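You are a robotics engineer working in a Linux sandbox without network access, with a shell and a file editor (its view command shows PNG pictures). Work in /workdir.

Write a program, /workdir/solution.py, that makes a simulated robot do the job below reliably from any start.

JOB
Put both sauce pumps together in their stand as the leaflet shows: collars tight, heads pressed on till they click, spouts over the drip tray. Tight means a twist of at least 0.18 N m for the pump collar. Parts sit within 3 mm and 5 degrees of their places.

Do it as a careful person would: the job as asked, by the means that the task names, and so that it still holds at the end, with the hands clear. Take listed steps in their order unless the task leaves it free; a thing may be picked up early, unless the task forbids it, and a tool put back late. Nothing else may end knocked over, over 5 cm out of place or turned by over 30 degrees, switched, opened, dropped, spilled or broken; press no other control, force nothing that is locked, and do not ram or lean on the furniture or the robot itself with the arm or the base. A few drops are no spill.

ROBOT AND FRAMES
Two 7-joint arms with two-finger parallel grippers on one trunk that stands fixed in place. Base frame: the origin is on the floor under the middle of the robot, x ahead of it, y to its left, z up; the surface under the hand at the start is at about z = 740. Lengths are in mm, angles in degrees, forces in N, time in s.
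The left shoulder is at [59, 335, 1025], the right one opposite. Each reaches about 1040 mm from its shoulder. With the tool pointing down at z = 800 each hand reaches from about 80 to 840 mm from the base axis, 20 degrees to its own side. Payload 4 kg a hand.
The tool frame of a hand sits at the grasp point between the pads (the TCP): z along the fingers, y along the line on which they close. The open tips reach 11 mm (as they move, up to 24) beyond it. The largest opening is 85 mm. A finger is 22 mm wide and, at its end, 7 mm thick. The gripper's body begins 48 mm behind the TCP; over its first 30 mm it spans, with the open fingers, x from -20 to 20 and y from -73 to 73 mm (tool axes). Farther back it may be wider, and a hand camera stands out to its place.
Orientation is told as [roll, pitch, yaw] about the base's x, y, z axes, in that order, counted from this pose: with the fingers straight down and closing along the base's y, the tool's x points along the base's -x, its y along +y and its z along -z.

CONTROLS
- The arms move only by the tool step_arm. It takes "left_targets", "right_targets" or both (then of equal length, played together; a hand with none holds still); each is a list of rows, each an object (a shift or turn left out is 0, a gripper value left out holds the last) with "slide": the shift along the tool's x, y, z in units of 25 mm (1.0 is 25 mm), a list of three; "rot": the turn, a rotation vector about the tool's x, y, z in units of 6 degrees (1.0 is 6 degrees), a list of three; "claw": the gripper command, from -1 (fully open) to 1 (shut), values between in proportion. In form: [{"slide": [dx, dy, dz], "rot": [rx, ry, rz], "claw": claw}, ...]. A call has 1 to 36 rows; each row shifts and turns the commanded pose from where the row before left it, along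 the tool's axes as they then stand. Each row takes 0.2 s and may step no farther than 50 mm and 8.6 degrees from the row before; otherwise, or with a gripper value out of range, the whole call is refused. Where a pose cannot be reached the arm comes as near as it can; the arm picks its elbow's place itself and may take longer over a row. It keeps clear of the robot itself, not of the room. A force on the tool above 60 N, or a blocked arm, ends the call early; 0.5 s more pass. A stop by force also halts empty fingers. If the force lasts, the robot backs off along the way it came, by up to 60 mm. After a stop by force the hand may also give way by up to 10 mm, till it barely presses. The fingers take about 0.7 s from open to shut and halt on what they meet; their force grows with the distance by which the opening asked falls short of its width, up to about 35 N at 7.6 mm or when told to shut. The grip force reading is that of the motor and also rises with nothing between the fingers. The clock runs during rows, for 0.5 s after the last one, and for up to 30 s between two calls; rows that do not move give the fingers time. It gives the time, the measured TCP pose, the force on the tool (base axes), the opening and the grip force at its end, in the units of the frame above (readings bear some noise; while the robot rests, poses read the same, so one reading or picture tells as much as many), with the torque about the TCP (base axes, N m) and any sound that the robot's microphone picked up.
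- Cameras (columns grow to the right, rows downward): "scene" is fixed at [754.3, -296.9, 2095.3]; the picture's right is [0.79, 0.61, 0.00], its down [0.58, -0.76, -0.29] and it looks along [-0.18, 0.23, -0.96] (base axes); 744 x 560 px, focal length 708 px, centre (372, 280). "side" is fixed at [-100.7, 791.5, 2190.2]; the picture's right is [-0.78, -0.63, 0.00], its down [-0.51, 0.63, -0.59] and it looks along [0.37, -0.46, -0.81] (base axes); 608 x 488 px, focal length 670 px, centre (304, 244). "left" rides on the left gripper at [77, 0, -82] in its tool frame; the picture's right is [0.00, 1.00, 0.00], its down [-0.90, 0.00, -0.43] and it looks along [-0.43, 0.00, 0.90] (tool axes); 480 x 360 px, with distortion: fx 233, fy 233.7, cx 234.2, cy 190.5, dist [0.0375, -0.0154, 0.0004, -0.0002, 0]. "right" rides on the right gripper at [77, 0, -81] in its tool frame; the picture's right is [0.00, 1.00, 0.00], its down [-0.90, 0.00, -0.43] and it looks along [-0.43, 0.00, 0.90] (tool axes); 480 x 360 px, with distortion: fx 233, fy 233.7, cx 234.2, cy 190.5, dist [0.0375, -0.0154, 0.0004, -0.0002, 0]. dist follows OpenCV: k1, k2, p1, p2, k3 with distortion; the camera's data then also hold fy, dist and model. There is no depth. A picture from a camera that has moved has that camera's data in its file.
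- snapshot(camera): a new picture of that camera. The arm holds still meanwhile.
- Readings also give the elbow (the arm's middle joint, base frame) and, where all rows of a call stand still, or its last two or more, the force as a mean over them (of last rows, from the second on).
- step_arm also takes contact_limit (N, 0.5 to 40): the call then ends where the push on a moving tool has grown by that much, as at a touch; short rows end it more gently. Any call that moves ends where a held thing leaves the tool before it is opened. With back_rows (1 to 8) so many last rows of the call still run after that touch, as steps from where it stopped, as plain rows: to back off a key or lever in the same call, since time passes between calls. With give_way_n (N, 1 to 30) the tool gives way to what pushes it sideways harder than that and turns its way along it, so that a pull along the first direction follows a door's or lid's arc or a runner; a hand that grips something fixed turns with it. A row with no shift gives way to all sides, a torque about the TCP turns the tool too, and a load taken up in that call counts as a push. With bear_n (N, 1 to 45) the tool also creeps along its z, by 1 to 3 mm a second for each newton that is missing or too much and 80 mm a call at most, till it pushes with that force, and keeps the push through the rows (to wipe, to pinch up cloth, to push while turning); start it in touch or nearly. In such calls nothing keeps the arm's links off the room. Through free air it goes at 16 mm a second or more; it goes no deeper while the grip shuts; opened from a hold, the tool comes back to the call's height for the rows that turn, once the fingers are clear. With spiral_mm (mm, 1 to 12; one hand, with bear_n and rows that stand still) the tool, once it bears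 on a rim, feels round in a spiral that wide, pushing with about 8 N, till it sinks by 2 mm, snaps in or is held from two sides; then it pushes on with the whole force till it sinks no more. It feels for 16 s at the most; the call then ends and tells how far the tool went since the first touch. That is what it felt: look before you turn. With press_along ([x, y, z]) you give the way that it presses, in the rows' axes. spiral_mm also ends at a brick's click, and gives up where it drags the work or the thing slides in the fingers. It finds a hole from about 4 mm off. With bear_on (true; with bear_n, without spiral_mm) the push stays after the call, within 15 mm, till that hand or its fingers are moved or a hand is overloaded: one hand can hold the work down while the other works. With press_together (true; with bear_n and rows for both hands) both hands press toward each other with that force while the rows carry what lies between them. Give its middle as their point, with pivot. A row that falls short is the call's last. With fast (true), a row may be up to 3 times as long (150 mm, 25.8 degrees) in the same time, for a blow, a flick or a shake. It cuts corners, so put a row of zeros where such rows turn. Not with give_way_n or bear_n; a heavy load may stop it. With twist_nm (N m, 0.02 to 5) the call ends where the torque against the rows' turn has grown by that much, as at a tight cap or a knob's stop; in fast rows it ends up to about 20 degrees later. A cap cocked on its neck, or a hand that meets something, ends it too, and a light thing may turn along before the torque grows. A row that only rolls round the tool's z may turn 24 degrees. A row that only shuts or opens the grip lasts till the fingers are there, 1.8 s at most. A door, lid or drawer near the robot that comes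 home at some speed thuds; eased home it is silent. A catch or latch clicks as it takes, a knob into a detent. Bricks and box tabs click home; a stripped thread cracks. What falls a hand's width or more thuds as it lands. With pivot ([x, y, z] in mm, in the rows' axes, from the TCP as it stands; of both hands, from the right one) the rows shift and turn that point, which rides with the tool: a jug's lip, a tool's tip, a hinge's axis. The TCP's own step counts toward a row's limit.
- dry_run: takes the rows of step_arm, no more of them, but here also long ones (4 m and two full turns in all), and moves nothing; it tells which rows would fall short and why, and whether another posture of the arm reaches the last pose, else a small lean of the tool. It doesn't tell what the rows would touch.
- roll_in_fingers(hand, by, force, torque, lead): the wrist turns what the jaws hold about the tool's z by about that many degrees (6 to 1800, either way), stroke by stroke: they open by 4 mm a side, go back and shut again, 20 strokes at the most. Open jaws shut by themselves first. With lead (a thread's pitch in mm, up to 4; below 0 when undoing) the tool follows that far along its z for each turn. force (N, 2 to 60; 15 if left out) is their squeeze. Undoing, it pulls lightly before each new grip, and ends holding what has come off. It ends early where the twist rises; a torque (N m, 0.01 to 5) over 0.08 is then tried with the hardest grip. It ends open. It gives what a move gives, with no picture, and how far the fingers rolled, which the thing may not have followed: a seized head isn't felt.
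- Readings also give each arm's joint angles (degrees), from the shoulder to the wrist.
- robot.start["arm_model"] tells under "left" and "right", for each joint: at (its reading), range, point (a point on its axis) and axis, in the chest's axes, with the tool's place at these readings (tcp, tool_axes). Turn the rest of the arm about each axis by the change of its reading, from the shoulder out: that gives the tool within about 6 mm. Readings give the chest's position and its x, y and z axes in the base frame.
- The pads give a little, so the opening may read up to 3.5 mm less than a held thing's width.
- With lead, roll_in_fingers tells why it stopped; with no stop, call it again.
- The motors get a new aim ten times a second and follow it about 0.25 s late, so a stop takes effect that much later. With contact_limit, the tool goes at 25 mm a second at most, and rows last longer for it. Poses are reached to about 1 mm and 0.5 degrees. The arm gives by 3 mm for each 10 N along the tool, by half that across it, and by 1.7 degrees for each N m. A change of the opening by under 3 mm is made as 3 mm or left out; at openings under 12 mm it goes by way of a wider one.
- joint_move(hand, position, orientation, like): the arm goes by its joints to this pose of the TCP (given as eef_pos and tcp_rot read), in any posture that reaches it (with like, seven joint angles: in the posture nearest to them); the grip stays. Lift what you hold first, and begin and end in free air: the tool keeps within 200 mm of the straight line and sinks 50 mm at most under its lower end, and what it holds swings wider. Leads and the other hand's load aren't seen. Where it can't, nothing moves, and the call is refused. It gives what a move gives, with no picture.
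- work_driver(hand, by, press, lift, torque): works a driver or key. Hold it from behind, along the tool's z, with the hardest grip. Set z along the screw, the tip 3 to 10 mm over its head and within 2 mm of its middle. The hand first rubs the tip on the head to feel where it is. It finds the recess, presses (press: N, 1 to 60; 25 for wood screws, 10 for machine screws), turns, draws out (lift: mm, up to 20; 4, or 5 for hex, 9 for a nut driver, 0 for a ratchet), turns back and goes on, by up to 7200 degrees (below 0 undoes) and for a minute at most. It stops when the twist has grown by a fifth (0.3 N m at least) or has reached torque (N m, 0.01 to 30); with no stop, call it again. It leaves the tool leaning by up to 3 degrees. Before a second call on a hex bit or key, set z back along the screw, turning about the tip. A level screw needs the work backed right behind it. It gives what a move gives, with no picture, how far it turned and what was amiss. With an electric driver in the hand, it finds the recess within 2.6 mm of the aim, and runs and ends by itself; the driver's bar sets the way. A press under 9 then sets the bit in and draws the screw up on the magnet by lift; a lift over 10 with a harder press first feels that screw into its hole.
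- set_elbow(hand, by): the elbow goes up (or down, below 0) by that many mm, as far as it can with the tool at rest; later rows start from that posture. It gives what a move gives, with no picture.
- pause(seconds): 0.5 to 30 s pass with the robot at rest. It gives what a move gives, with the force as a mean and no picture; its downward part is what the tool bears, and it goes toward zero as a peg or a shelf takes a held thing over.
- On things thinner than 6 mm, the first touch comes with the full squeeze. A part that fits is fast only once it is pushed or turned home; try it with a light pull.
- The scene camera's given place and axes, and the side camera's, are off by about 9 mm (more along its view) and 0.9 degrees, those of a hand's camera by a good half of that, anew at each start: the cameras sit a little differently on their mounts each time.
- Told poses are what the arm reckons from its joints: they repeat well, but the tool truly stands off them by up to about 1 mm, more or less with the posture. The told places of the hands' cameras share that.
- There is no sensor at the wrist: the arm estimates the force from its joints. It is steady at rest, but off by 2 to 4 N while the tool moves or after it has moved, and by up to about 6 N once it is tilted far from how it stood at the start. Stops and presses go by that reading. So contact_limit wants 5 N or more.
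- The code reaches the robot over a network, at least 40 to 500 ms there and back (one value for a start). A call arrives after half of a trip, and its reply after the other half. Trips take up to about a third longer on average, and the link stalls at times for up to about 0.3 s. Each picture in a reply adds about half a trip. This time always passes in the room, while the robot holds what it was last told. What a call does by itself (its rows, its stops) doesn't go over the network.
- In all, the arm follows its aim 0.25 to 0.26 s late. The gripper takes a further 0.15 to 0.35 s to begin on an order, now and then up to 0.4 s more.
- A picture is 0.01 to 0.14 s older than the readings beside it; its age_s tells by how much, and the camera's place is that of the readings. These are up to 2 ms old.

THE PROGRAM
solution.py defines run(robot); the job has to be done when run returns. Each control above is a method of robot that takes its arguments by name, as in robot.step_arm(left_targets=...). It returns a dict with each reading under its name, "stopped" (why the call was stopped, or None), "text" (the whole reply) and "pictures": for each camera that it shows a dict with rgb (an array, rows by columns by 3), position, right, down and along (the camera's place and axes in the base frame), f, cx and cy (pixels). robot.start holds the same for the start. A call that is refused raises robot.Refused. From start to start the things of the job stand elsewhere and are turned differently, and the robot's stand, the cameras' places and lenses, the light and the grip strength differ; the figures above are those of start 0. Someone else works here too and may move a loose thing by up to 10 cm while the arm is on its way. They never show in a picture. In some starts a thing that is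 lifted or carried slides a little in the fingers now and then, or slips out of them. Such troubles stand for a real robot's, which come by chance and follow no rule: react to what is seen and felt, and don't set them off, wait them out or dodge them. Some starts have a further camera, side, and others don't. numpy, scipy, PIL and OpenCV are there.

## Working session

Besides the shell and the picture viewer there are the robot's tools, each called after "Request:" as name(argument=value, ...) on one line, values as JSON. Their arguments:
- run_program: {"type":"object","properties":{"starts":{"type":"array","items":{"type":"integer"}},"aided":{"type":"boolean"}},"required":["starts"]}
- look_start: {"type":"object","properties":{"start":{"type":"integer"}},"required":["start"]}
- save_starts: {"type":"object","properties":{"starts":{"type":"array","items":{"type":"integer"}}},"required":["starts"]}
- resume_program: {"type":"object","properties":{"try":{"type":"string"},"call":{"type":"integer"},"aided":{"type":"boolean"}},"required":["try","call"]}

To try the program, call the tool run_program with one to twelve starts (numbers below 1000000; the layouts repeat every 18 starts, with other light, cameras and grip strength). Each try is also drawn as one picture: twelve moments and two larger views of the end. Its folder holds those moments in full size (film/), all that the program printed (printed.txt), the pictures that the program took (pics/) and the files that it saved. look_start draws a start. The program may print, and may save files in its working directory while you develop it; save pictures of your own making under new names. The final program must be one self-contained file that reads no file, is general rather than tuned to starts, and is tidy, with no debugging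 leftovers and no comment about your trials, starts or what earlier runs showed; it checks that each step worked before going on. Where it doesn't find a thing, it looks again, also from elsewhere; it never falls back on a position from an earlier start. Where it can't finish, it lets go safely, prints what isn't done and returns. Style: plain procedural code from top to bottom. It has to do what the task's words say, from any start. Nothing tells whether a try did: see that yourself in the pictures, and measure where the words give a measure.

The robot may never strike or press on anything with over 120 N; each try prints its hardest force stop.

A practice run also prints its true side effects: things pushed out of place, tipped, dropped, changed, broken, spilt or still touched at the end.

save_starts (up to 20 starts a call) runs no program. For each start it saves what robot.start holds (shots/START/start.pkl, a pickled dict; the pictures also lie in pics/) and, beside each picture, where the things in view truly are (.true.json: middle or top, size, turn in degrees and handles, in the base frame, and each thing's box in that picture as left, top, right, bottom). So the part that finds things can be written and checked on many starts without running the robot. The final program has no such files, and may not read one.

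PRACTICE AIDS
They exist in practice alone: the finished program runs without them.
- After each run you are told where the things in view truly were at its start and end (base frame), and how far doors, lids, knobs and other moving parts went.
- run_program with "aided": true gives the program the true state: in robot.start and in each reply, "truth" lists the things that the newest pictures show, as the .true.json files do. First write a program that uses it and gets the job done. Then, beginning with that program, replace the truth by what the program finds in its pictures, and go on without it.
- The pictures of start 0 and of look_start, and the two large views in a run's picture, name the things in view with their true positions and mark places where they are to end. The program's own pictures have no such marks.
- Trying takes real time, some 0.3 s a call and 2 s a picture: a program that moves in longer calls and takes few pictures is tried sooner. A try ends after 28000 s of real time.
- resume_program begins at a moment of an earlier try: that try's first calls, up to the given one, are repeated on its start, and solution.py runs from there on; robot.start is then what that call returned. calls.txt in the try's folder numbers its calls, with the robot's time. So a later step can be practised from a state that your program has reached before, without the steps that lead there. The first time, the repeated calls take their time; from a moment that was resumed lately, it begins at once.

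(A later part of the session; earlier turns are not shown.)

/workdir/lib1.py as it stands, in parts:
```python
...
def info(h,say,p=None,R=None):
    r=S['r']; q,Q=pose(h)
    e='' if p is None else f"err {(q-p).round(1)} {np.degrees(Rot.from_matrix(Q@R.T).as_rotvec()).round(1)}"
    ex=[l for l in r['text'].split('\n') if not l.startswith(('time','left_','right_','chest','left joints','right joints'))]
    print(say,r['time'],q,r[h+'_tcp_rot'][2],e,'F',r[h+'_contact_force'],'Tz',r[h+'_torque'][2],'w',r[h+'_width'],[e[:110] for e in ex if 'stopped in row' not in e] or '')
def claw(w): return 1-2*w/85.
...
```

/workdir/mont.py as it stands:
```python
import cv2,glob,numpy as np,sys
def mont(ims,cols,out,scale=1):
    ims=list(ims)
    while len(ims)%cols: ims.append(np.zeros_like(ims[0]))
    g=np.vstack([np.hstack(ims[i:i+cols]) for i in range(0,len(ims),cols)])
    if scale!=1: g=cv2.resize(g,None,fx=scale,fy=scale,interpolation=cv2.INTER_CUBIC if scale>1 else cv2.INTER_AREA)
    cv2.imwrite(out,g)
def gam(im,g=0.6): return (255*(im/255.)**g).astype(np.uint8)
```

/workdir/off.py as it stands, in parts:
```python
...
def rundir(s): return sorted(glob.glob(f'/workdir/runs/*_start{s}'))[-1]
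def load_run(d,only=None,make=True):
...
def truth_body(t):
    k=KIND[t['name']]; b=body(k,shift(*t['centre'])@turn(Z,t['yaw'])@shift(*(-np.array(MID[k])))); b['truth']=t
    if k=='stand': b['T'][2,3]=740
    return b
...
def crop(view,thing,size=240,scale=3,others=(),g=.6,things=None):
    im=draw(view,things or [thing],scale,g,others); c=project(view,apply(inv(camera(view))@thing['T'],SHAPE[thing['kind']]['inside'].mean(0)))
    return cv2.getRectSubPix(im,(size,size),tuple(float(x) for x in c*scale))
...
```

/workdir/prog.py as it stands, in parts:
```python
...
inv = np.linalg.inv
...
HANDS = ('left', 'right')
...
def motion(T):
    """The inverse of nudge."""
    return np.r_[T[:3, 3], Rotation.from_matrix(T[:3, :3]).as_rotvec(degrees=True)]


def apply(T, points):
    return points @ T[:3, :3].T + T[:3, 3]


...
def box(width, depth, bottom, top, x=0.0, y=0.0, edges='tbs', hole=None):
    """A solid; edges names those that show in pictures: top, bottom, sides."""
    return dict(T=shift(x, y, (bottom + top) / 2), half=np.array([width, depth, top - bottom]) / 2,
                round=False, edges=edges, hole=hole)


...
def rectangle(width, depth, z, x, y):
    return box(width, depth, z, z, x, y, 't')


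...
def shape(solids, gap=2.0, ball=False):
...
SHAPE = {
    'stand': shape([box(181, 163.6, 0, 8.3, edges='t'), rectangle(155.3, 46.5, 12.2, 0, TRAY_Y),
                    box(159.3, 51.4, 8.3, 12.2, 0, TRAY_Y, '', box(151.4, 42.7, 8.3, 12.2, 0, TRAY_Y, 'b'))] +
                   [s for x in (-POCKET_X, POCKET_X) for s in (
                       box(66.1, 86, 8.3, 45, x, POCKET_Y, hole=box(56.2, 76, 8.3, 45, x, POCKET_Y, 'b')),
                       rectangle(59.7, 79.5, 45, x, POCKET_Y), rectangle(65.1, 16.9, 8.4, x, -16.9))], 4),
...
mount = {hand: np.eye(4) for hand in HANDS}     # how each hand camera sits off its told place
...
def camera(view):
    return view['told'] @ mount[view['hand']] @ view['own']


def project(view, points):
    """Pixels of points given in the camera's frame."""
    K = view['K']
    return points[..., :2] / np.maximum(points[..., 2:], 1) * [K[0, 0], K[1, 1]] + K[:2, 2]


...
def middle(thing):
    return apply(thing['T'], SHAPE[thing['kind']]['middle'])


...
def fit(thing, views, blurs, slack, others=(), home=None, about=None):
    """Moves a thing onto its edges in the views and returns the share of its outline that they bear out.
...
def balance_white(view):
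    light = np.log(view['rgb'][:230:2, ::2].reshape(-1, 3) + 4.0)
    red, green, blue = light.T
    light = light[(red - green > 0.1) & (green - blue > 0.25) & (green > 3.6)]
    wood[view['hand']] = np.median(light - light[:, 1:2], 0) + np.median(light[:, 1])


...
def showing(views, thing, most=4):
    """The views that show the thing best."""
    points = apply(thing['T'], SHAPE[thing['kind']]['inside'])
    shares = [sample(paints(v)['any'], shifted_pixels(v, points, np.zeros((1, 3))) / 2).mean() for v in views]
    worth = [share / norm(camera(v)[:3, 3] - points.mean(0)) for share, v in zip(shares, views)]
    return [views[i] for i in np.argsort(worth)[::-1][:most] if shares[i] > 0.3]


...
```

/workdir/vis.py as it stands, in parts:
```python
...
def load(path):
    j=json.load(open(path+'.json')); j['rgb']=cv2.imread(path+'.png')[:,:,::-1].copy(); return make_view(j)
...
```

View /workdir/runs/014_start8/film.png

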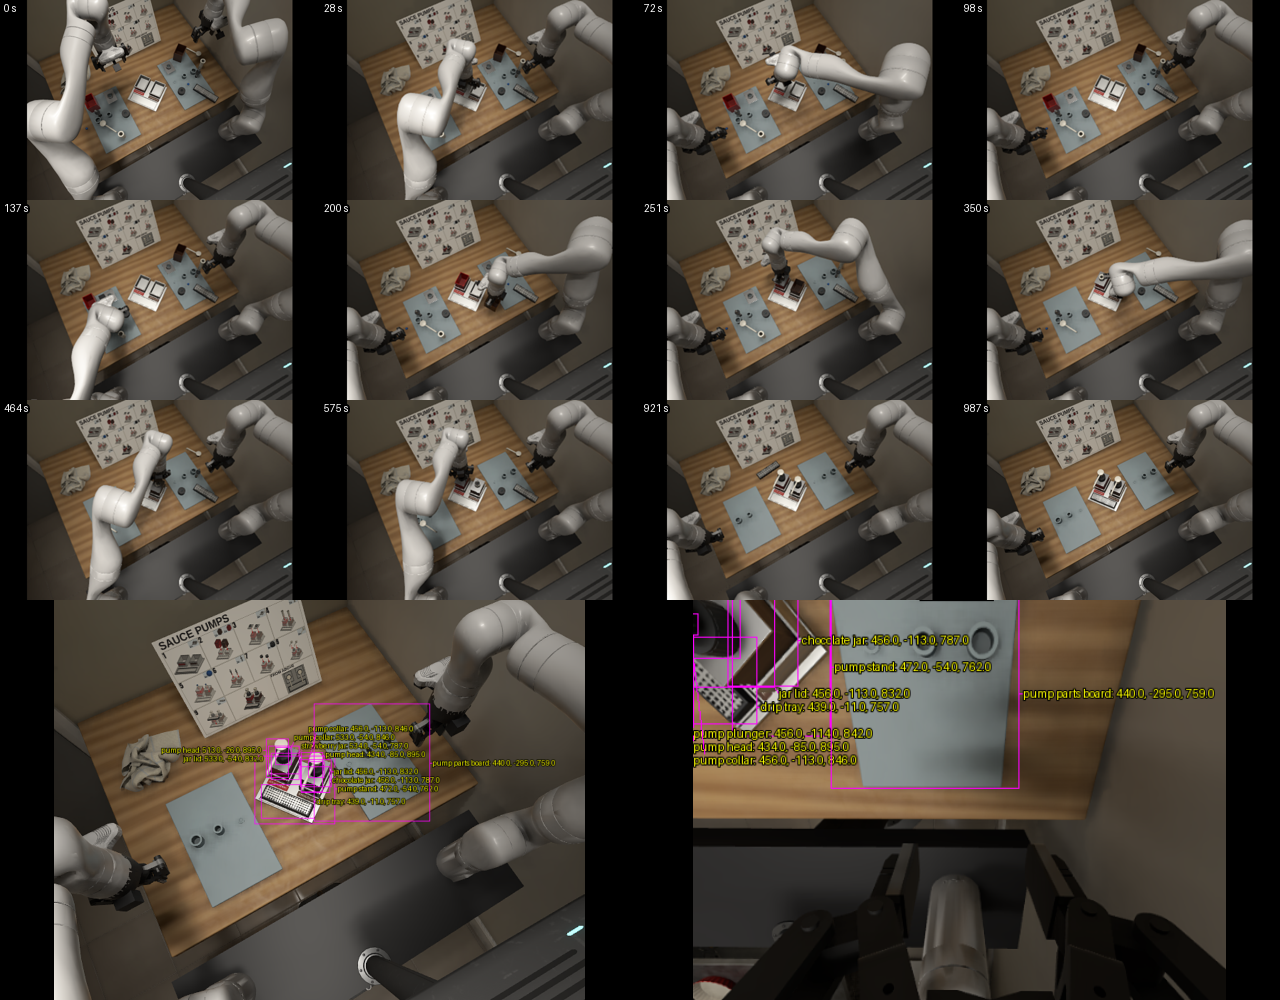

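```bash
cd /workdir && cut -c1-260 runs/014_start8/trace.txt | grep -v "> " | awk '$1>=353' | sed 's/stopped in row/row/; s/the force on the tool changed by as much as was asked/touch/'; echo; cut -c1-260 runs/014_start3/trace.txt | grep -v "> " | sed 's/stopped in row/row/; s/the force on the tool changed by as much as was asked/touch/' | grep -v "refit True\|set_elbow\|in hand True" | awk '$1>100 && $1<200 || $1>370'
```

```text
 353 p90   805.1   ! set_elbow right {'by': np.float64(15.887778680146312)} None [] [563.0, -79.7, 948.4] F [-0.8, 1.2, -1.3] w 33.5
 353 p90   806.3 < carry True w 54.9 33.5 
 354 p91   806.3   in hand True moved(tool) [-1.8  1.7 11.9] [  0.  -26.1  -0.5] w 33.5 head [551.1 -56.2 906.9] yaw -141 tilt 26.4 sc 0.67 | err [0.1 2.8 0.9] tyaw -141.0 ttilt 26
 354 p91   806.3   < refit True plunger [535.4 -52.1 843.2] yaw -143 tilt 0.4 sc 0.58 | err [1.4 2.9 1.2] tyaw -162.0 ttilt 0 
 357 p92   809.4   in hand True moved(tool) [0.1 0.3 1.8] [ 0.1  0.5 -0.2] w 33.5 head [513.6 -22.5 913.1] yaw -143 tilt 0.8 sc 0.77 | err [ 0.6  2.5 -0.9] tyaw -143.0 ttilt 1
 358 p92   811.4 < insert True w 54.9 33.5 
 359 p92   811.4   ! step_arm right {'bear_n': 18} None ['heard: snap'] [538.0, -56.6, 923.0] F [-1.8, -0.5, 17.4] w 33.5
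 359 p92   813.7 < press_home True w 54.9 33.5 
 362 p93   816.7 < refit True head [513.7 -23.3 894.7] yaw -143 tilt 0.5 sc 0.97 | err [ 0.7  2.7 -0.3] tyaw -143.0 ttilt 0 
 362 p93   816.7 == install head
 363 p93   816.7 < make_plan left price 15.4 tilt 45 w 34  at [409.  236.3 763.1] 
 367 p93   830.7   ! set_elbow left {'by': np.float64(17.187942226876658)} None [] [389.8, 210.1, 949.7] F [0.8, 1.3, 0.3] w 46.8
 368 p94   832.0   < refit True head [395.6 227.6 760.9] yaw -62 tilt 1.2 sc 0.90 | err [ 1.6  0.6 -2.1] tyaw -61.0 ttilt 0 
 370 p95   834.0   < refit True head [395.7 227.9 763. ] yaw -61 tilt 0.8 sc 0.65 | err [ 1.7  0.9 -0. ] tyaw -61.0 ttilt 0 
 372 p95   838.8 < pick True w 33.5 46.3 
 375 p95   844.9   ! set_elbow left {'by': np.float64(19.460474996249786)} None [] [478.2, -126.3, 961.5] F [-0.2, 1.6, -0.6] w 33.5
 375 p95   846.1 < carry True w 33.5 46.3 
 376 p96   846.1   in hand True moved(tool) [-1.1 -0.5 -0.2] [-0.2 -0.5  1.2] w 33.5 head [ 466.4 -105.4  939.8] yaw -144 tilt 1.1 sc 0.51 | err [ 2.4 -1.4 -0.2] tyaw -143.0 ttilt 1
 376 p96   846.1   < refit True plunger [ 458.2 -114.5  841.2] yaw -143 tilt 0.5 sc 0.53 | err [ 3.2 -2.5 -0.8] tyaw -126.0 ttilt 0 
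 379 p97   848.7   in hand True moved(tool) [-0.6 -0.2  0.3] [-0.6 -0.1  0.4] w 33.5 head [436.8 -85.5 912.9] yaw -143 tilt 0.9 sc 0.52 | err [ 2.8 -2.5  0.9] tyaw -143.0 ttilt 2
 380 p97   848.7   ! step_arm left {'contact_limit': 6} row 4 (left hand): touch; the c [] [449.1, -105.8, 923.8] F [-1.0, 1.9, -1.3] w 33.5
 382 p98   851.8   in hand True moved(tool) [ 0.3 -0.1  0.2] [-0.2 -0.1  0.1] w 33.5 head [437.  -85.1 913. ] yaw -143 tilt 0.4 sc 0.51 | err [ 2.  -2.1 -0. ] tyaw -143.0 ttilt 3
 383 p98   851.8   ! step_arm left {'contact_limit': 6} row 4 (left hand): touch; the c [] [449.1, -105.8, 923.8] F [-1.2, 2.1, -0.4] w 33.5
 384 p98   853.9   ! step_arm left {'bear_n': 10, 'spiral_mm': 4} None [] [446.6, -108.5, 922.6] F [-0.1, 3.2, 5.1] w 33.5
 384 p98   871.2 < insert True w 33.5 46.3 
 385 p98   871.2   ! step_arm left {'bear_n': 18} None ['heard: snap'] [449.0, -107.4, 917.5] F [-0.9, 7.6, 15.5] w 33.5
 385 p98   873.5 < press_home True w 33.5 46.3 
 388 p99   877.1 < refit True head [436.4 -86.5 895.4] yaw -143 tilt 1.1 sc 0.67 | err [ 1.4 -1.5  0.4] tyaw -143.0 ttilt 2 
 388 p99   877.1 == install tray
 389 p99   877.1 < make_plan right price 33.5 tilt 45 w 41 DETOUR at [ 301.7 -344.7  760. ] 
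 394 p100  893.3   < refit True tray [ 301.4 -348.1  758.1] yaw 26 tilt 8.6 sc 0.96 | err [ 0.4 -0.1 -0.9] tyaw 26.0 ttilt 0 
 396 p101  895.3   < refit True tray [ 298.3 -348.6  757.5] yaw 26 tilt 1.8 sc 0.92 | err [-2.7 -0.6 -1.5] tyaw 26.0 ttilt 0 
 398 p101  899.9 < pick True w 46.0 41.1 
 400 p101  907.3 < carry True w 46.0 41.1 
 401 p102  907.3   in hand True moved(tool) [8.3 1.5 5.6] [-0.2  7.8 -1.4] w 41.1 tray [659.8 -21.  927. ] yaw -79 tilt 7.7 sc 0.74 | err [ -1.2   0.  -12. ] tyaw -80.0 ttilt 2
 403 p102  911.3 < put_down None w 46.0 41.1 
 406 p102  914.0 < make_plan left price 13.8 tilt 45 w 41  at [660.  -20.  749.5] 
 410 p102  927.9   ! set_elbow left {'by': np.float64(21.92757626061416)} None [] [639.6, 93.2, 950.4] F [-1.8, 1.1, -1.5] w 54.1
 411 p103  929.2   < refit True tray [663.  -25.  747.4] yaw 99 tilt 0.9 sc 1.02 | err [ 1.  -4.  -1.6] tyaw -81.0 ttilt 0 
 413 p104  931.2   < refit True tray [663.1 -26.4 747.5] yaw 99 tilt 0.3 sc 1.00 | err [ 1.1 -5.4 -1.5] tyaw -81.0 ttilt 0 
 415 p104  936.1 < pick True w 40.8 54.1 
 419 p104  949.0   ! set_elbow left {'by': np.float64(25.450748626975837)} None [] [332.4, 5.3, 956.6] F [1.5, 1.0, -0.7] w 40.8
 419 p104  950.4 < carry True w 40.8 54.1 
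 420 p105  950.4   in hand True moved(tool) [4.3 0.5 3.7] [-0.3  4.6 -0.9] w 40.8 tray [393.3  51.1 930.2] yaw -143 tilt 4.9 sc 0.80 | err [ 3.3  3.1 -6.8] tyaw 37.0 ttilt 1
 420 p105  950.4   < refit True stand [472.4 -53.7 763.2] yaw -143 tilt 0.6 sc 0.78 | err [ 0.4 -0.7  1.2] tyaw -143.0 ttilt 0 
 423 p106  954.0   in hand True moved(tool) [-0.3 -0.3  0.8] [ 0.  -0.1  0.8] w 40.8 tray [441.3 -10.8 768.9] yaw -144 tilt 0.7 sc 0.76 | err [ 5.3  3.2 -7.1] tyaw 36.0 ttilt 4
 424 p106  954.0   ! step_arm left {'contact_limit': 6} row 4 (left hand): touch; the c [] [377.2, -58.1, 781.8] F [1.9, 2.5, -0.4] w 40.8
 426 p107  957.0   in hand True moved(tool) [ 0.1 -0.6  0.2] [0.2 0.1 0.6] w 40.8 tray [440.7 -10.9 769.1] yaw -144 tilt 0.2 sc 0.79 | err [ 4.7  3.1 -6.9] tyaw 37.0 ttilt 4
 427 p107  957.0   ! step_arm left {'contact_limit': 6} row 4 (left hand): touch; the c [] [376.5, -57.1, 781.9] F [0.0, 3.1, 0.9] w 40.8
 428 p107  958.8   ! step_arm left {'bear_n': 10, 'spiral_mm': 4} None [] [380.4, -56.3, 776.8] F [6.3, 7.6, 7.6] w 40.8
 428 p107  976.1 < insert True w 40.8 54.1 
 431 p108  979.2 < refit True tray [442.6  -9.6 755.7] yaw -143 tilt 3.0 sc 0.84 | err [ 3.6  1.4 -1.3] tyaw 37.0 ttilt 0 

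 107 p33   202.7 < pick True w 66.7 73.9 
 110 p33   208.6 < carry True w 66.7 73.9 
 115 p35   214.1 < insert True w 66.7 73.9 
 118 p36   216.7 == install lid
 119 p36   216.7 < make_plan right price 1.4 tilt 0 w 32  at [ 572.6 -184.1  757.5] 
 124 p38   227.2   < refit False lid [ 572.6 -184.7  761.2] yaw -97 tilt 1.3 sc 0.17 | err [-13.4  27.3  -0.8] tyaw -94.0 ttilt 0 
 128 p38   234.5 < pick False w 66.7 45.2 
 144 p45   262.4   < refit None barrel [503.1 314.7 797.2] yaw 0 tilt 1.0 sc 0.77 | err [ 0.1 -0.3  1.2] tyaw -91.0 ttilt 0 
 144 p45   262.4   < refit False plunger [503.  249.6 800.8] yaw -6 tilt 3.5 sc 0.31 | err [ 1.  -0.4 -0.2] tyaw -91.0 ttilt 0 
 144 p45   262.4   < search lid [ 585.6 -211.9  762.5] yaw 87 tilt 0.7 sc 0.92 | err [0.6 1.1 0.5] tyaw -93.0 ttilt 0 
 144 p45   262.4 < take_stock missing [] cpu 3
 145 p45   262.4 < make_plan left price 1.3 tilt 0 w 32  at [602.3 199.3 756.4] 
 153 p47   280.3 < pick True w 31.9 85.3 
 155 p47   288.5 < carry True w 31.9 85.3 
 160 p49   290.9   ! step_arm left {'contact_limit': 6} row 4 (left hand): touch; the c [] [503.5, -47.3, 853.5] F [-0.2, 1.2, 0.0] w 31.9
 160 p49   292.6 < insert True w 31.9 85.3 
 163 p50   295.2 == install lid
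 165 p50   295.2 < make_plan right price 26.4 tilt 30 w 32  at [ 585.6 -212.   756.9] 
 171 p52   309.8   < refit None plunger [ 585.  -257.4  800.7] yaw 0 tilt 0.3 sc 0.72 | err [ 2.   1.6 -0.3] tyaw 154.0 ttilt 0 
 173 p52   313.8 < pick True w 45.2 30.7 
 177 p52   329.1 < carry True w 45.2 30.7 
 182 p54   333.6 < insert True w 45.2 30.7 
 185 p55   336.7 == install barrel
 186 p55   336.7 < make_plan right price 2.3 tilt 0 w 30  at [ 439.2 -372.5  794.5] cpu 4
 193 p57   352.9 < pick True w 45.2 29.9 
 195 p57   357.4 < carry True w 45.2 29.9 
 372 p98   729.4   ! step_arm left {'contact_limit': 6} row 8 (left hand): touch; the c [] [410.8, -9.9, 887.1] F [-0.6, 0.1, 0.4] w 42.0
 373 p98   732.3   ! step_arm left {'bear_n': 10, 'spiral_mm': 4} None [] [411.5, -9.4, 868.3] F [2.6, 1.2, 7.3] w 42.0
 373 p98   750.5 < insert True w 42.0 54.8 
 381 p98   769.7   ! roll_in_fingers right {'by': 900, 'force': 15, 'torque': 0.3, 'lead': 3} the twist at the wrist rose to the torque asked for [] [414.5, -10.7, 865.5] F [1.0, 1.2, 0.1] w 62.1
 386 p98   845.8 < tighten ('right', True) w 54.8 54.8 
 387 p99   845.8 == install head
 388 p99   845.8 < make_plan right price 1.2 tilt 0 w 34  at [ 430.9 -254.3  764.8] 
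 395 p101  857.2 < pick True w 54.8 33.6 
 397 p101  864.8 < carry True w 54.8 33.6 
 402 p103  868.8 < insert True w 54.8 33.6 
 403 p103  868.8   ! step_arm right {'bear_n': 18} None ['heard: snap'] [504.5, -47.8, 917.0] F [-3.2, -3.7, 17.9] w 33.6
 403 p103  871.0 < press_home True w 54.8 33.6 
 406 p104  874.4 == install head
 407 p104  874.4 < make_plan left price 5.5 tilt 30 w 34  at [424.5 283.8 761.9] 
 415 p106  893.1 < pick True w 33.6 47.3 
 418 p106  908.0 < carry True w 33.6 47.3 
 423 p108  910.1   ! step_arm left {'contact_limit': 6} row 3 (left hand): touch; the c [] [414.1, -6.9, 925.7] F [-0.3, 0.5, 1.8] w 33.6
 426 p109  912.6   ! step_arm left {'contact_limit': 6} row 3 (left hand): touch; the c [] [414.8, -7.3, 925.9] F [-0.9, -0.3, 2.7] w 33.6
 427 p109  914.1   ! step_arm left {'bear_n': 10, 'spiral_mm': 4} row 4 (left hand): it sank and bears again, or is held from two sides; the comm [] [414.4, -6.3, 920.4] F [-1.2, 0.6, 3.0] w 33.6
 427 p109  917.0 < insert True w 33.6 47.3 
 428 p109  917.0   ! step_arm left {'bear_n': 18} None ['heard: snap'] [414.8, -6.6, 915.6] F [-3.6, 3.1, 15.2] w 33.6
 428 p109  919.2 < press_home True w 33.6 47.3 
 431 p110  922.2 == install tray
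 432 p110  922.2 < make_plan right price 28.6 tilt 45 w 41 DETOUR at [ 352.5 -347.8  752.8] 
 440 p112  940.7 < pick True w 47.3 40.9 
 443 p112  951.3 < carry True w 47.3 40.9 
 446 p113  954.8 < put_down None w 47.3 40.9 
 449 p113  957.4 < make_plan right price 11.9 tilt 45 w 41  at [660.   60.  749.5] 
 456 p115  966.9 < pick True w 47.3 40.9 
 459 p115  979.4 < carry True w 47.3 40.9 
 464 p117  982.6   ! step_arm right {'contact_limit': 6} row 4 (right hand): touch; the  [] [420.3, 89.0, 782.4] F [-0.6, 1.1, -0.9] w 40.9
 467 p118  985.1   ! step_arm right {'contact_limit': 6} row 4 (right hand): touch; the  [] [411.2, 91.7, 780.5] F [-1.4, 2.4, -0.5] w 40.9
 468 p118  986.8   ! step_arm right {'bear_n': 10, 'spiral_mm': 4} None [] [411.7, 87.2, 780.7] F [0.1, 3.0, 4.4] w 40.9
 471 p119 1004.9   ! step_arm right {'contact_limit': 6} row 4 (right hand): touch; the  [] [410.8, 92.0, 780.4] F [-2.0, 2.3, -1.0] w 40.9
 471 p119 1006.6 < insert True w 47.3 40.9 
 491 p127 1039.8   < search tray [256.7  21.2 759.1] yaw 90 tilt 87.3 sc 0.70 | err [-221.3  -43.8   -3.9] tyaw 158.0 ttilt 0 
 491 p127 1039.8 < take_stock missing [] 
 491 p127 1039.8 < make_plan NONE 
```

```bash
cd /workdir && rm -f v/a.png; ls runs/014_start8/pics | sed -n '200,215p' | tr '\n' ' '; python - <<'E'
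from off import *
d='runs/014_start8'
fs=[f for f in sorted(glob.glob(d+'/pics/*.png')) if not os.path.basename(f).startswith('000')]
ims=[gam(cv2.imread(fs[i-1]),.6) for i in (100,101,102,104,105,106,107,108)]
mont(ims,3,'v/a.png',1.2)
L=pickle.load(open(d+'/log.pkl','rb'))
print([t for t in L[0][2]['truth'] if 'tray' in t['name']])
E
```

```text
422_left.png 425_left.json 425_left.png 428_left.json 428_left.png 435_left.json 435_left.png 441_right.json 441_right.png 443_right.json 443_right.png 448_right.json 448_right.png 459_left.json 459_left.png 461_left.json [{'name': 'drip tray', 'centre': [301.0, -348.0, 759.0], 'size': [150.0, 41.0, 19.0], 'yaw': 26.0, 'tilt': 0, 'foot_top_z': [750.0, 769.0]}]
```

View /workdir/v/a.png

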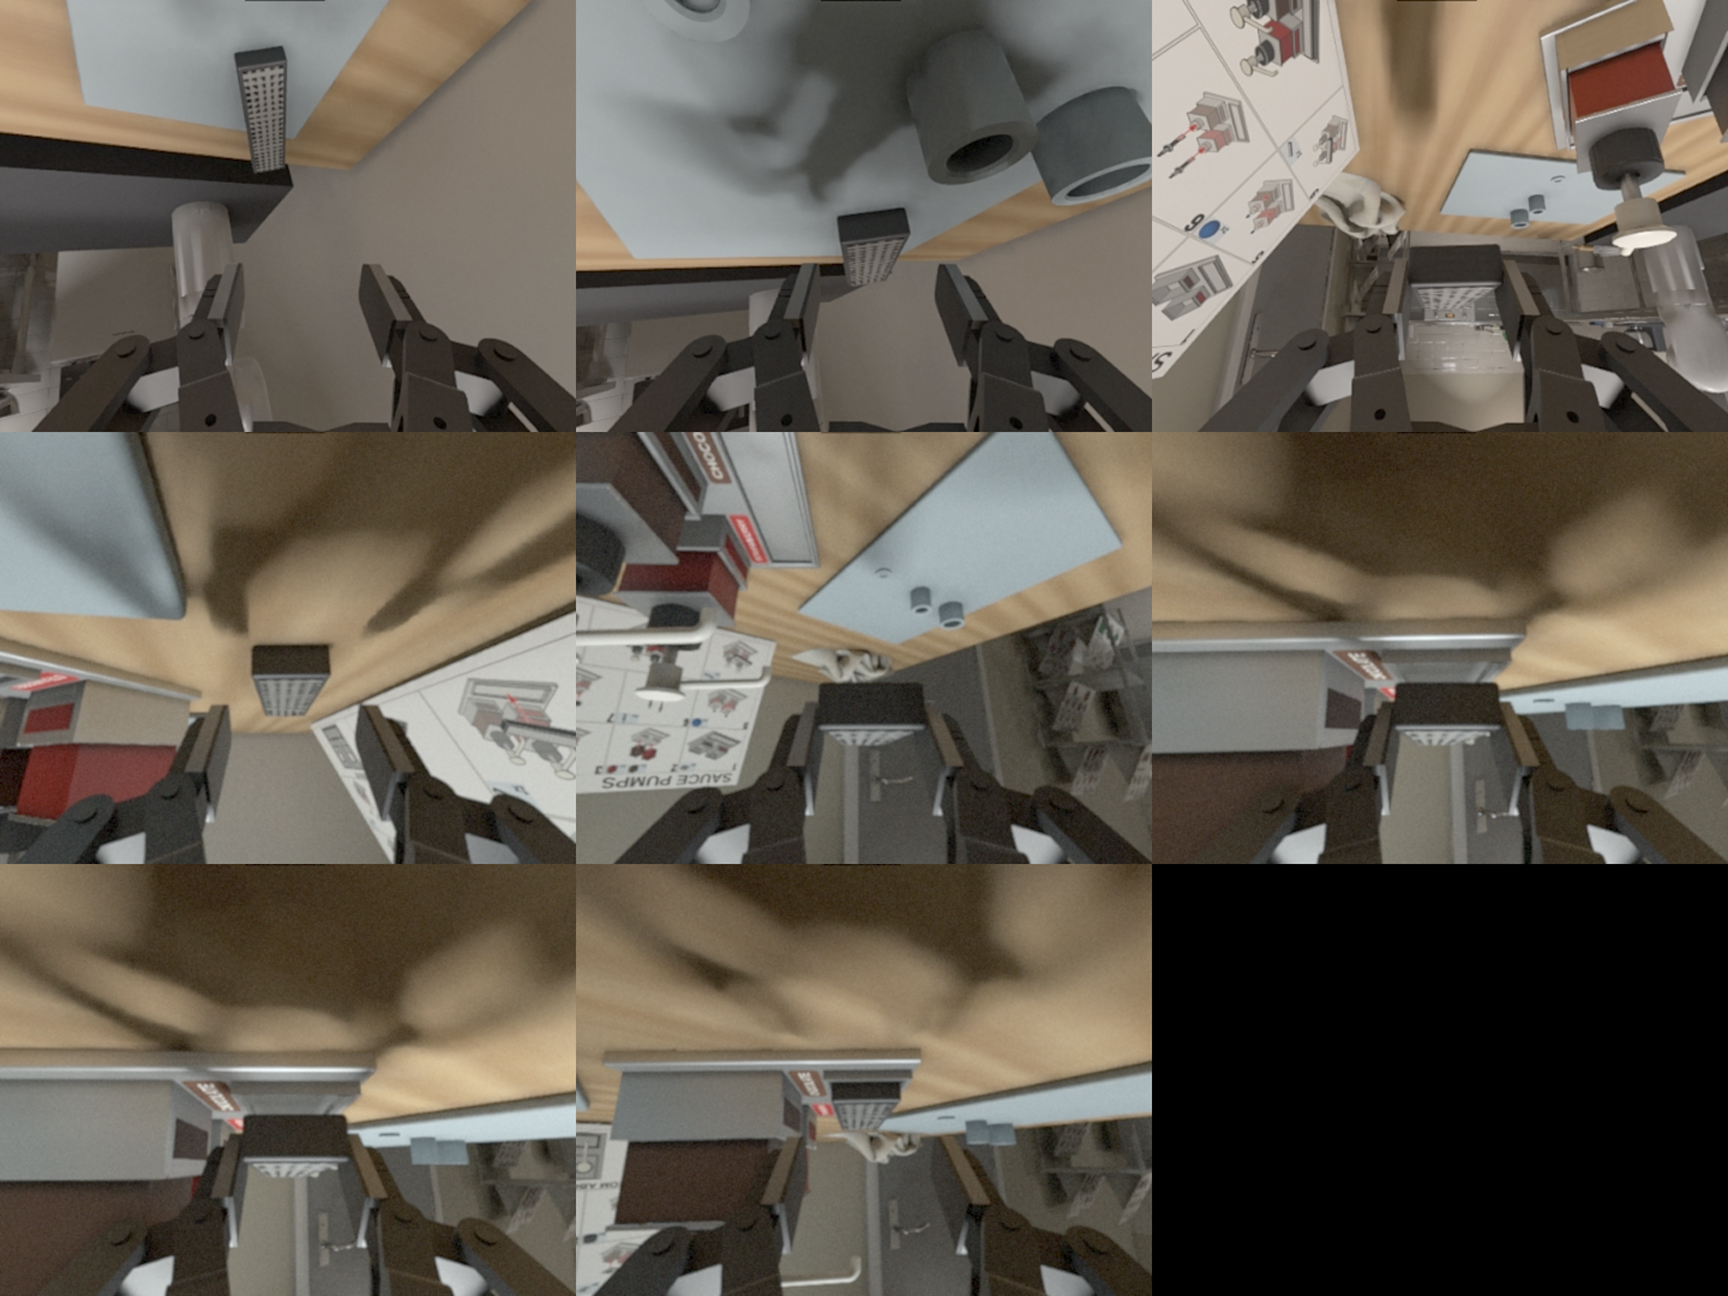

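```bash
cd /workdir && rm -f v/a.png; cat > t15.py <<'E'
from off import *
d='runs/014_start8'
st=pickle.load(open(d+'/state388.pkl','rb')); mount.update(st['mount'])
idx=[99,100,103,107]
V,tr=load_run(d,lambda i:i in idx)
ims=[]
for v in V:
    t=[q for q in v['truth'] if 'tray' in q['name']][0]; print(t)
    b=truth_body(t)
    ims.append(crop(v,b,420,5,things=[b]))
    im=cv2.resize(gam(v['rgb'][:,:,::-1],.6),None,fx=5,fy=5,interpolation=cv2.INTER_CUBIC); c=project(v,apply(inv(camera(v)),middle(b)))
    ims.append(cv2.getRectSubPix(im,(420,420),tuple(float(x) for x in c*5)))
mont(ims,4,'v/a.png',1)
E
python t15.py
```

```text
{'name': 'drip tray', 'centre': [301.0, -348.0, 759.0], 'size': [150.0, 41.0, 19.0], 'yaw': 26.0, 'tilt': 0, 'foot_top_z': [750.0, 769.0]}
{'name': 'drip tray', 'centre': [301.0, -348.0, 759.0], 'size': [150.0, 41.0, 19.0], 'yaw': 26.0, 'tilt': 0, 'foot_top_z': [750.0, 769.0]}
{'name': 'drip tray', 'centre': [662.0, -21.0, 749.0], 'size': [150.0, 41.0, 19.0], 'yaw': -81.0, 'tilt': 0, 'foot_top_z': [740.0, 759.0]}
{'name': 'drip tray', 'centre': [439.0, -11.0, 757.0], 'size': [150.0, 41.0, 19.0], 'yaw': 37.0, 'tilt': 0, 'foot_top_z': [748.0, 767.0]}
```

View /workdir/v/a.png

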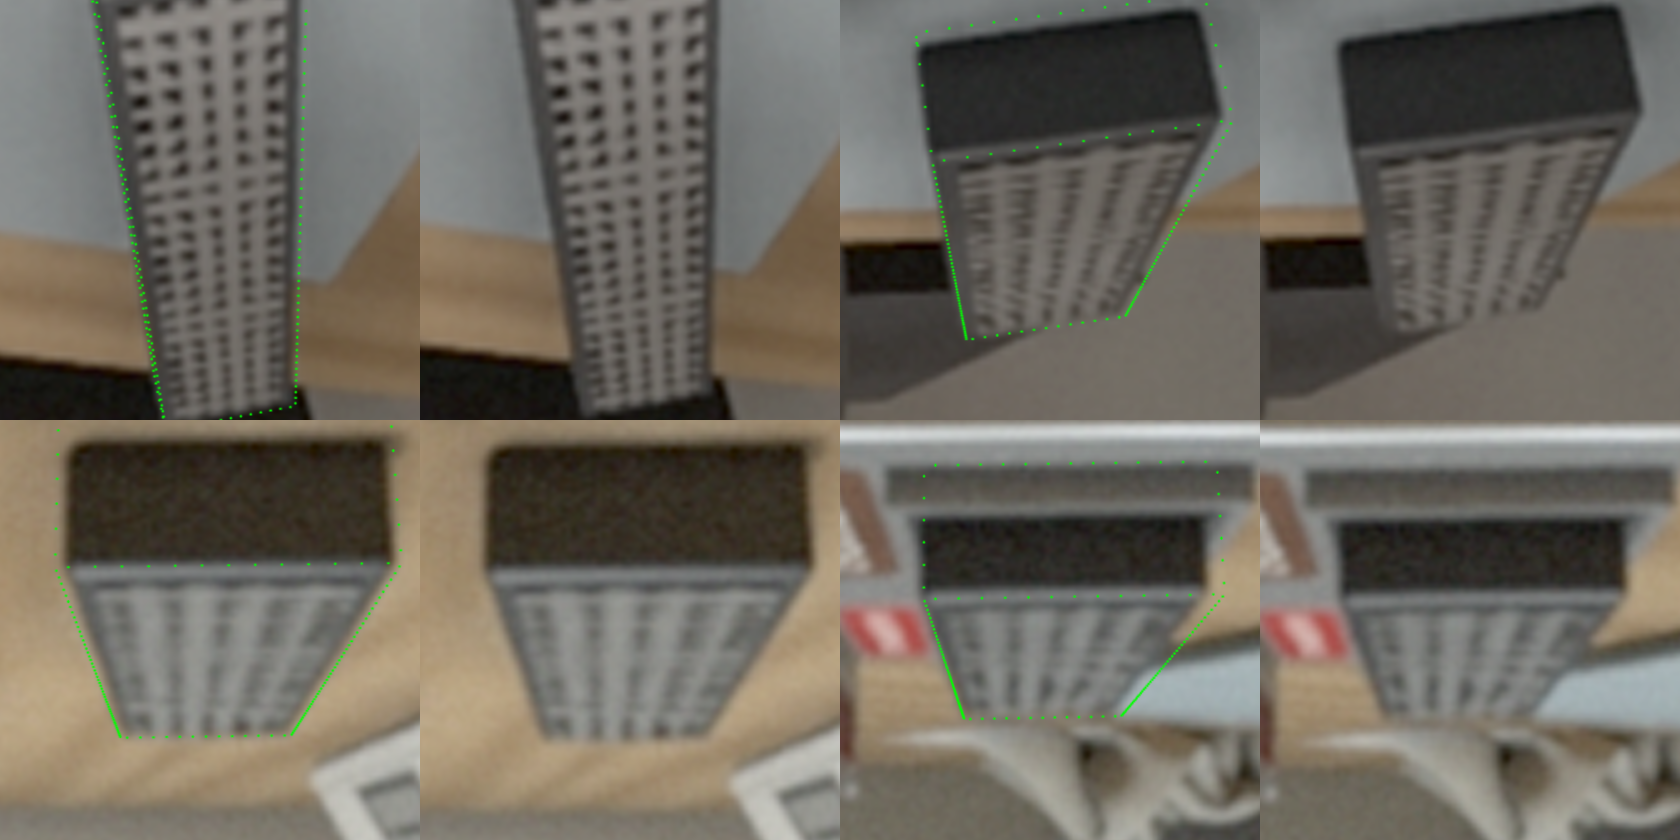

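```bash
cd /workdir && cat > t16.py <<'E'
from off import *
from scipy.optimize import minimize
C=pickle.load(open('cal.pkl','rb'))
sets=[]
def bake(V):
    for v in V: v['told']=camera(v); 
for s in (36,39,41,42,44,45,47,51,52):
    V,tr=load_run(rundir(s)); mount.update(C[s][0]); balance_white(V[0]); balance_white(V[10])
    t=[q for q in tr if 'tray' in q['name']][0]
    if t['tilt']>0: continue
    b=truth_body(t); b['T'][2,3]=t['foot_top_z'][0]; vs=showing(V,b,4); bake(vs); sets.append((b,vs))
d='runs/014_start8'
st=pickle.load(open(d+'/state388.pkl','rb')); mount.update(st['mount'])
for idx in ([99,100],[102,103]):
    V,tr=load_run(d,lambda i:i in idx); t=[q for q in V[0]['truth'] if 'tray' in q['name']][0]; b=truth_body(t); b['T'][2,3]=t['foot_top_z'][0]; bake(V); sets.append((b,V))
for h in HANDS: mount[h]=np.eye(4)
print(len(sets))
def mk(p): return shape([box(p[0],p[1],p[2],p[3]),rectangle(p[4],p[5],p[3]+.1,0,0)],3)
def score(p):
    SHAPE['tray']=mk(p); return np.mean([fit(dict(b),vs,(1,1,.7,.7),(2,2,.5,.2,.2,1)) for b,vs in sets])
p=np.array([149,40,3,19,143,34.])
for it in range(2):
    for i in range(6):
        ds=np.arange(-2,2.1,1) if it==0 else np.arange(-1,1.1,.5)
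        sc=[score(p+d*np.eye(6)[i]) for d in ds]; p[i]+=ds[np.argmax(sc)]; print(i,np.round(sc,3),p)
E
python t16.py
```

```text
10
0 [0.49 0.5  0.51 0.51 0.5 ] [150.  40.   3.  19. 143.  34.]
1 [0.42 0.47 0.51 0.51 0.48] [150.  41.   3.  19. 143.  34.]
2 [0.49 0.51 0.51 0.5  0.49] [150.  41.   3.  19. 143.  34.]
3 [0.5  0.52 0.51 0.49 0.47] [150.  41.   3.  18. 143.  34.]
4 [0.52 0.52 0.52 0.51 0.51] [150.  41.   3.  18. 141.  34.]
5 [0.48 0.51 0.52 0.52 0.52] [150.  41.   3.  18. 141.  35.]
0 [0.52 0.52 0.52 0.52 0.51] [150.  41.   3.  18. 141.  35.]
1 [0.51 0.52 0.52 0.51 0.5 ] [150.  41.   3.  18. 141.  35.]
2 [0.53 0.53 0.52 0.51 0.51] [150.  41.   2.  18. 141.  35.]
3 [0.52 0.53 0.53 0.53 0.52] [150.  41.   2.  18. 141.  35.]
4 [0.53 0.53 0.53 0.53 0.53] [150.   41.    2.   18.  140.5  35. ]
5 [0.53 0.53 0.53 0.53 0.52] [150.   41.    2.   18.  140.5  34.5]
```

```bash
cd /workdir && rm -f v/a.png; cat > t15.py <<'E'
from off import *
ims=[]
for d,n,idx in (('runs/014_start8',388,[101,104]),('runs/014_start3',431,None)):
    st=pickle.load(open(d+f'/state{n}.pkl','rb')); mount.update(st['mount'])
    idx=idx or [110,111,112,113,114,115]
    V,tr=load_run(d,lambda i:i in idx)
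    for v in V:
        t=[q for q in v['truth'] if 'tray' in q['name']][0]; print(t)
        b=truth_body(t)
        im=cv2.resize(gam(v['rgb'][:,:,::-1],.5),None,fx=4,fy=4,interpolation=cv2.INTER_CUBIC); c=project(v,apply(inv(camera(v)),middle(b)))
        ims.append(cv2.getRectSubPix(im,(420,420),tuple(float(x) for x in c*4-[0,40])))
mont(ims,4,'v/a.png',1)
E
python t15.py
```

```text
{'name': 'drip tray', 'centre': [661.0, -21.0, 939.0], 'size': [150.0, 41.0, 19.0], 'yaw': -80.0, 'tilt': 2, 'foot_top_z': [928.0, 949.0]}
{'name': 'drip tray', 'centre': [390.0, 48.0, 937.0], 'size': [150.0, 41.0, 19.0], 'yaw': 37.0, 'tilt': 1, 'foot_top_z': [927.0, 948.0]}
{'name': 'drip tray', 'centre': [357.0, -350.0, 759.0], 'size': [150.0, 41.0, 19.0], 'yaw': 94.0, 'tilt': 8, 'foot_top_z': [740.0, 778.0]}
{'name': 'drip tray', 'centre': [357.0, -350.0, 759.0], 'size': [150.0, 41.0, 19.0], 'yaw': 94.0, 'tilt': 8, 'foot_top_z': [740.0, 778.0]}
{'name': 'drip tray', 'centre': [660.0, 59.0, 939.0], 'size': [150.0, 41.0, 19.0], 'yaw': -80.0, 'tilt': 1, 'foot_top_z': [929.0, 949.0]}
{'name': 'drip tray', 'centre': [661.0, 61.0, 749.0], 'size': [150.0, 41.0, 19.0], 'yaw': -81.0, 'tilt': 0, 'foot_top_z': [740.0, 759.0]}
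{'name': 'drip tray', 'centre': [661.0, 61.0, 749.0], 'size': [150.0, 41.0, 19.0], 'yaw': -81.0, 'tilt': 0, 'foot_top_z': [740.0, 759.0]}
{'name': 'drip tray', 'centre': [517.0, 128.0, 938.0], 'size': [150.0, 41.0, 19.0], 'yaw': 157.0, 'tilt': 0, 'foot_top_z': [928.0, 948.0]}
```

View /workdir/v/a.png

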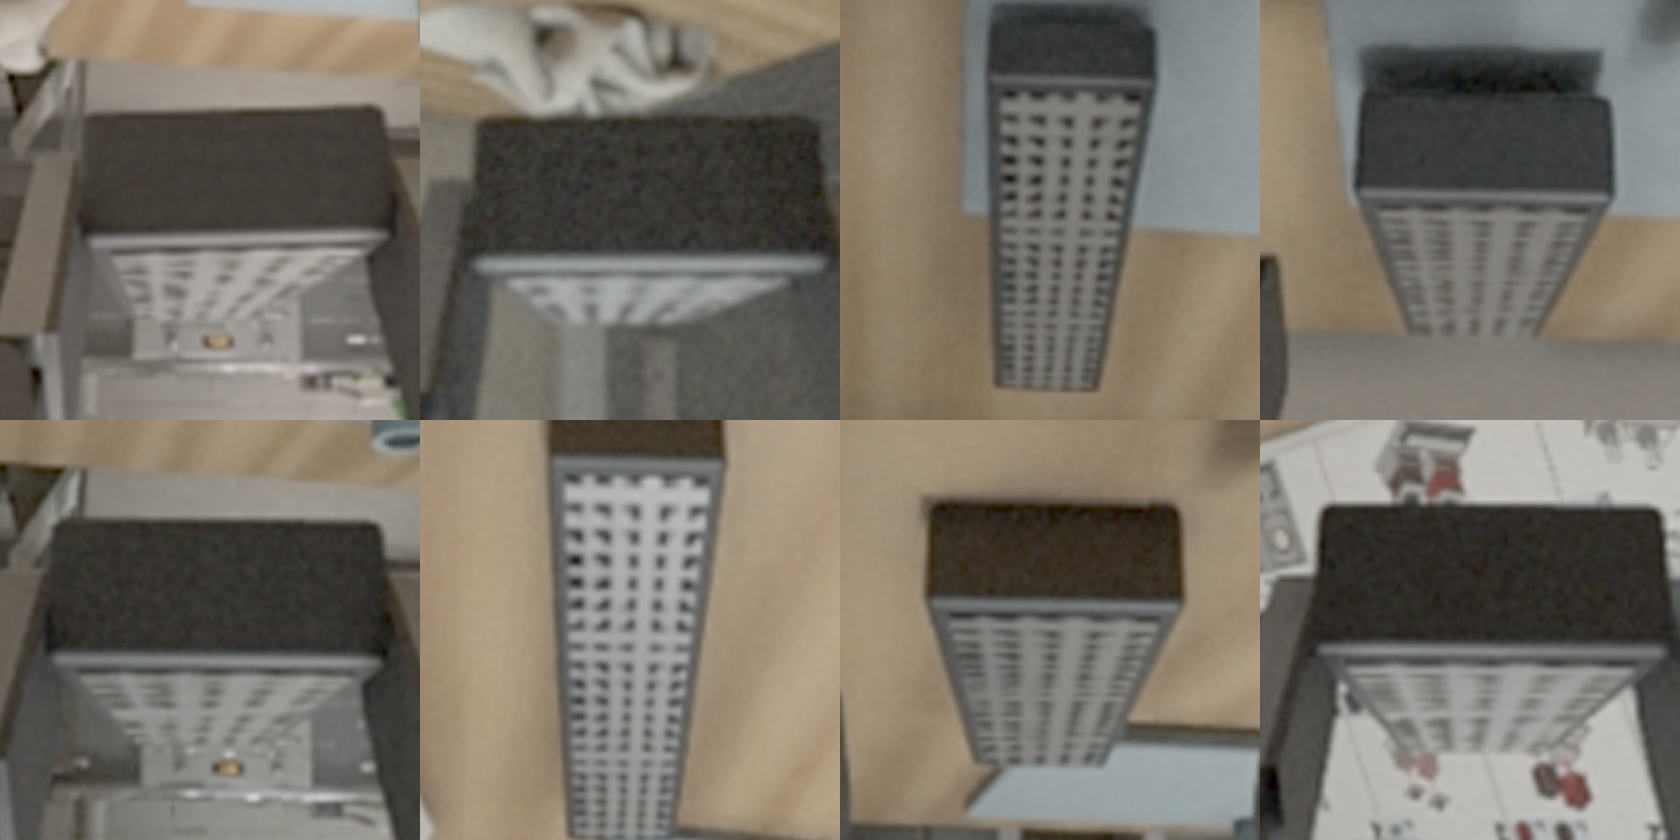

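```bash
cd /workdir && rm -f v/a.png; cat > t16.py <<'E'
from off import *
sets=[]
def bake(V):
    for v in V: v['told']=camera(v); 
for d,n,idxs in (('runs/014_start8',388,[[99,100],[101],[102,103],[104]]),('runs/014_start3',431,[[112],[113,114],[115]])):
    st=pickle.load(open(d+f'/state{n}.pkl','rb')); mount.update(st['mount'])
    for idx in idxs:
        V,tr=load_run(d,lambda i:i in idx); t=[q for q in V[0]['truth'] if 'tray' in q['name']][0]; b=truth_body(t); b['T'][2,3]+=.4; bake(V); sets.append((b,V))
for h in HANDS: mount[h]=np.eye(4)
def mk(p): return shape([box(p[0],p[1],0.4,p[2]),box(p[3],p[4],p[2],p[5],edges='t')],3)
def score(p,show=False):
    SHAPE['tray']=mk(p); r=[];ims=[]
    for b,vs in sets:
        b2=dict(b); r.append(fit(b2,vs,(3,2,2,1.5,1,1,1),(2,2,2,1,2,1)))
        if show: print(round(r[-1],2),middle(b2)-middle(b),motion(inv(b['T'])@b2['T'])[3:]); ims.append(crop(vs[-1],b2,420,4,g=.5))
    if show: mont(ims,4,'v/a.png',1)
    return np.mean(r)
p=np.array([149.5,40.5,16,141,35.,18.5])
for it in range(2):
    for i in (2,5,4,3,1):
        ds=np.arange(-2,2.1,1) if it==0 else np.arange(-1,1.1,.5)
        sc=[score(p+d*np.eye(6)[i]) for d in ds]; p[i]+=ds[np.argmax(sc)]; print(i,np.round(sc,3)*100,p)
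score(p,True)
E
python t16.py
```

```text
2 [60.1 61.8 66.7 66.9 62.3] [149.5  40.5  17.  141.   35.   18.5]
5 [75.1 63.2 66.9 69.  64.3] [149.5  40.5  17.  141.   35.   16.5]
4 [75.1 75.1 75.1 75.1 75.1] [149.5  40.5  17.  141.   33.   16.5]
3 [75.1 75.1 75.1 75.1 75.2] [149.5  40.5  17.  143.   33.   16.5]
1 [66.5 73.  75.2 72.2 67.1] [149.5  40.5  17.  143.   33.   16.5]
2 [59.3 57.7 75.2 74.2 71.3] [149.5  40.5  17.  143.   33.   16.5]
5 [75.  75.2 75.2 58.4 60.4] [149.5  40.5  17.  143.   33.   16. ]
4 [75.2 75.2 75.2 75.2 75.2] [149.5  40.5  17.  143.   32.   16. ]
3 [75.1 75.1 75.2 75.1 75.1] [149.5  40.5  17.  143.   32.   16. ]
1 [73.2 74.8 75.2 74.1 72.3] [149.5  40.5  17.  143.   32.   16. ]
0.85 [-0.19  0.81  0.52] [-0.65 -0.08 -0.07]
0.59 [ 0.03  2.53 -1.67] [ 1.28 -1.29 -0.99]
0.91 [ 0.55 -2.4   0.79] [-0.15 -0.1  -0.18]
0.7 [2.52 2.   0.67] [0.3  0.52 0.08]
0.61 [ 0.09  2.71 -0.96] [ 0.19 -1.2   0.14]
0.88 [1.18 2.58 0.15] [ 0.04 -0.1  -0.31]
0.72 [2.82 0.54 0.33] [-0.3   0.38  0.01]
```

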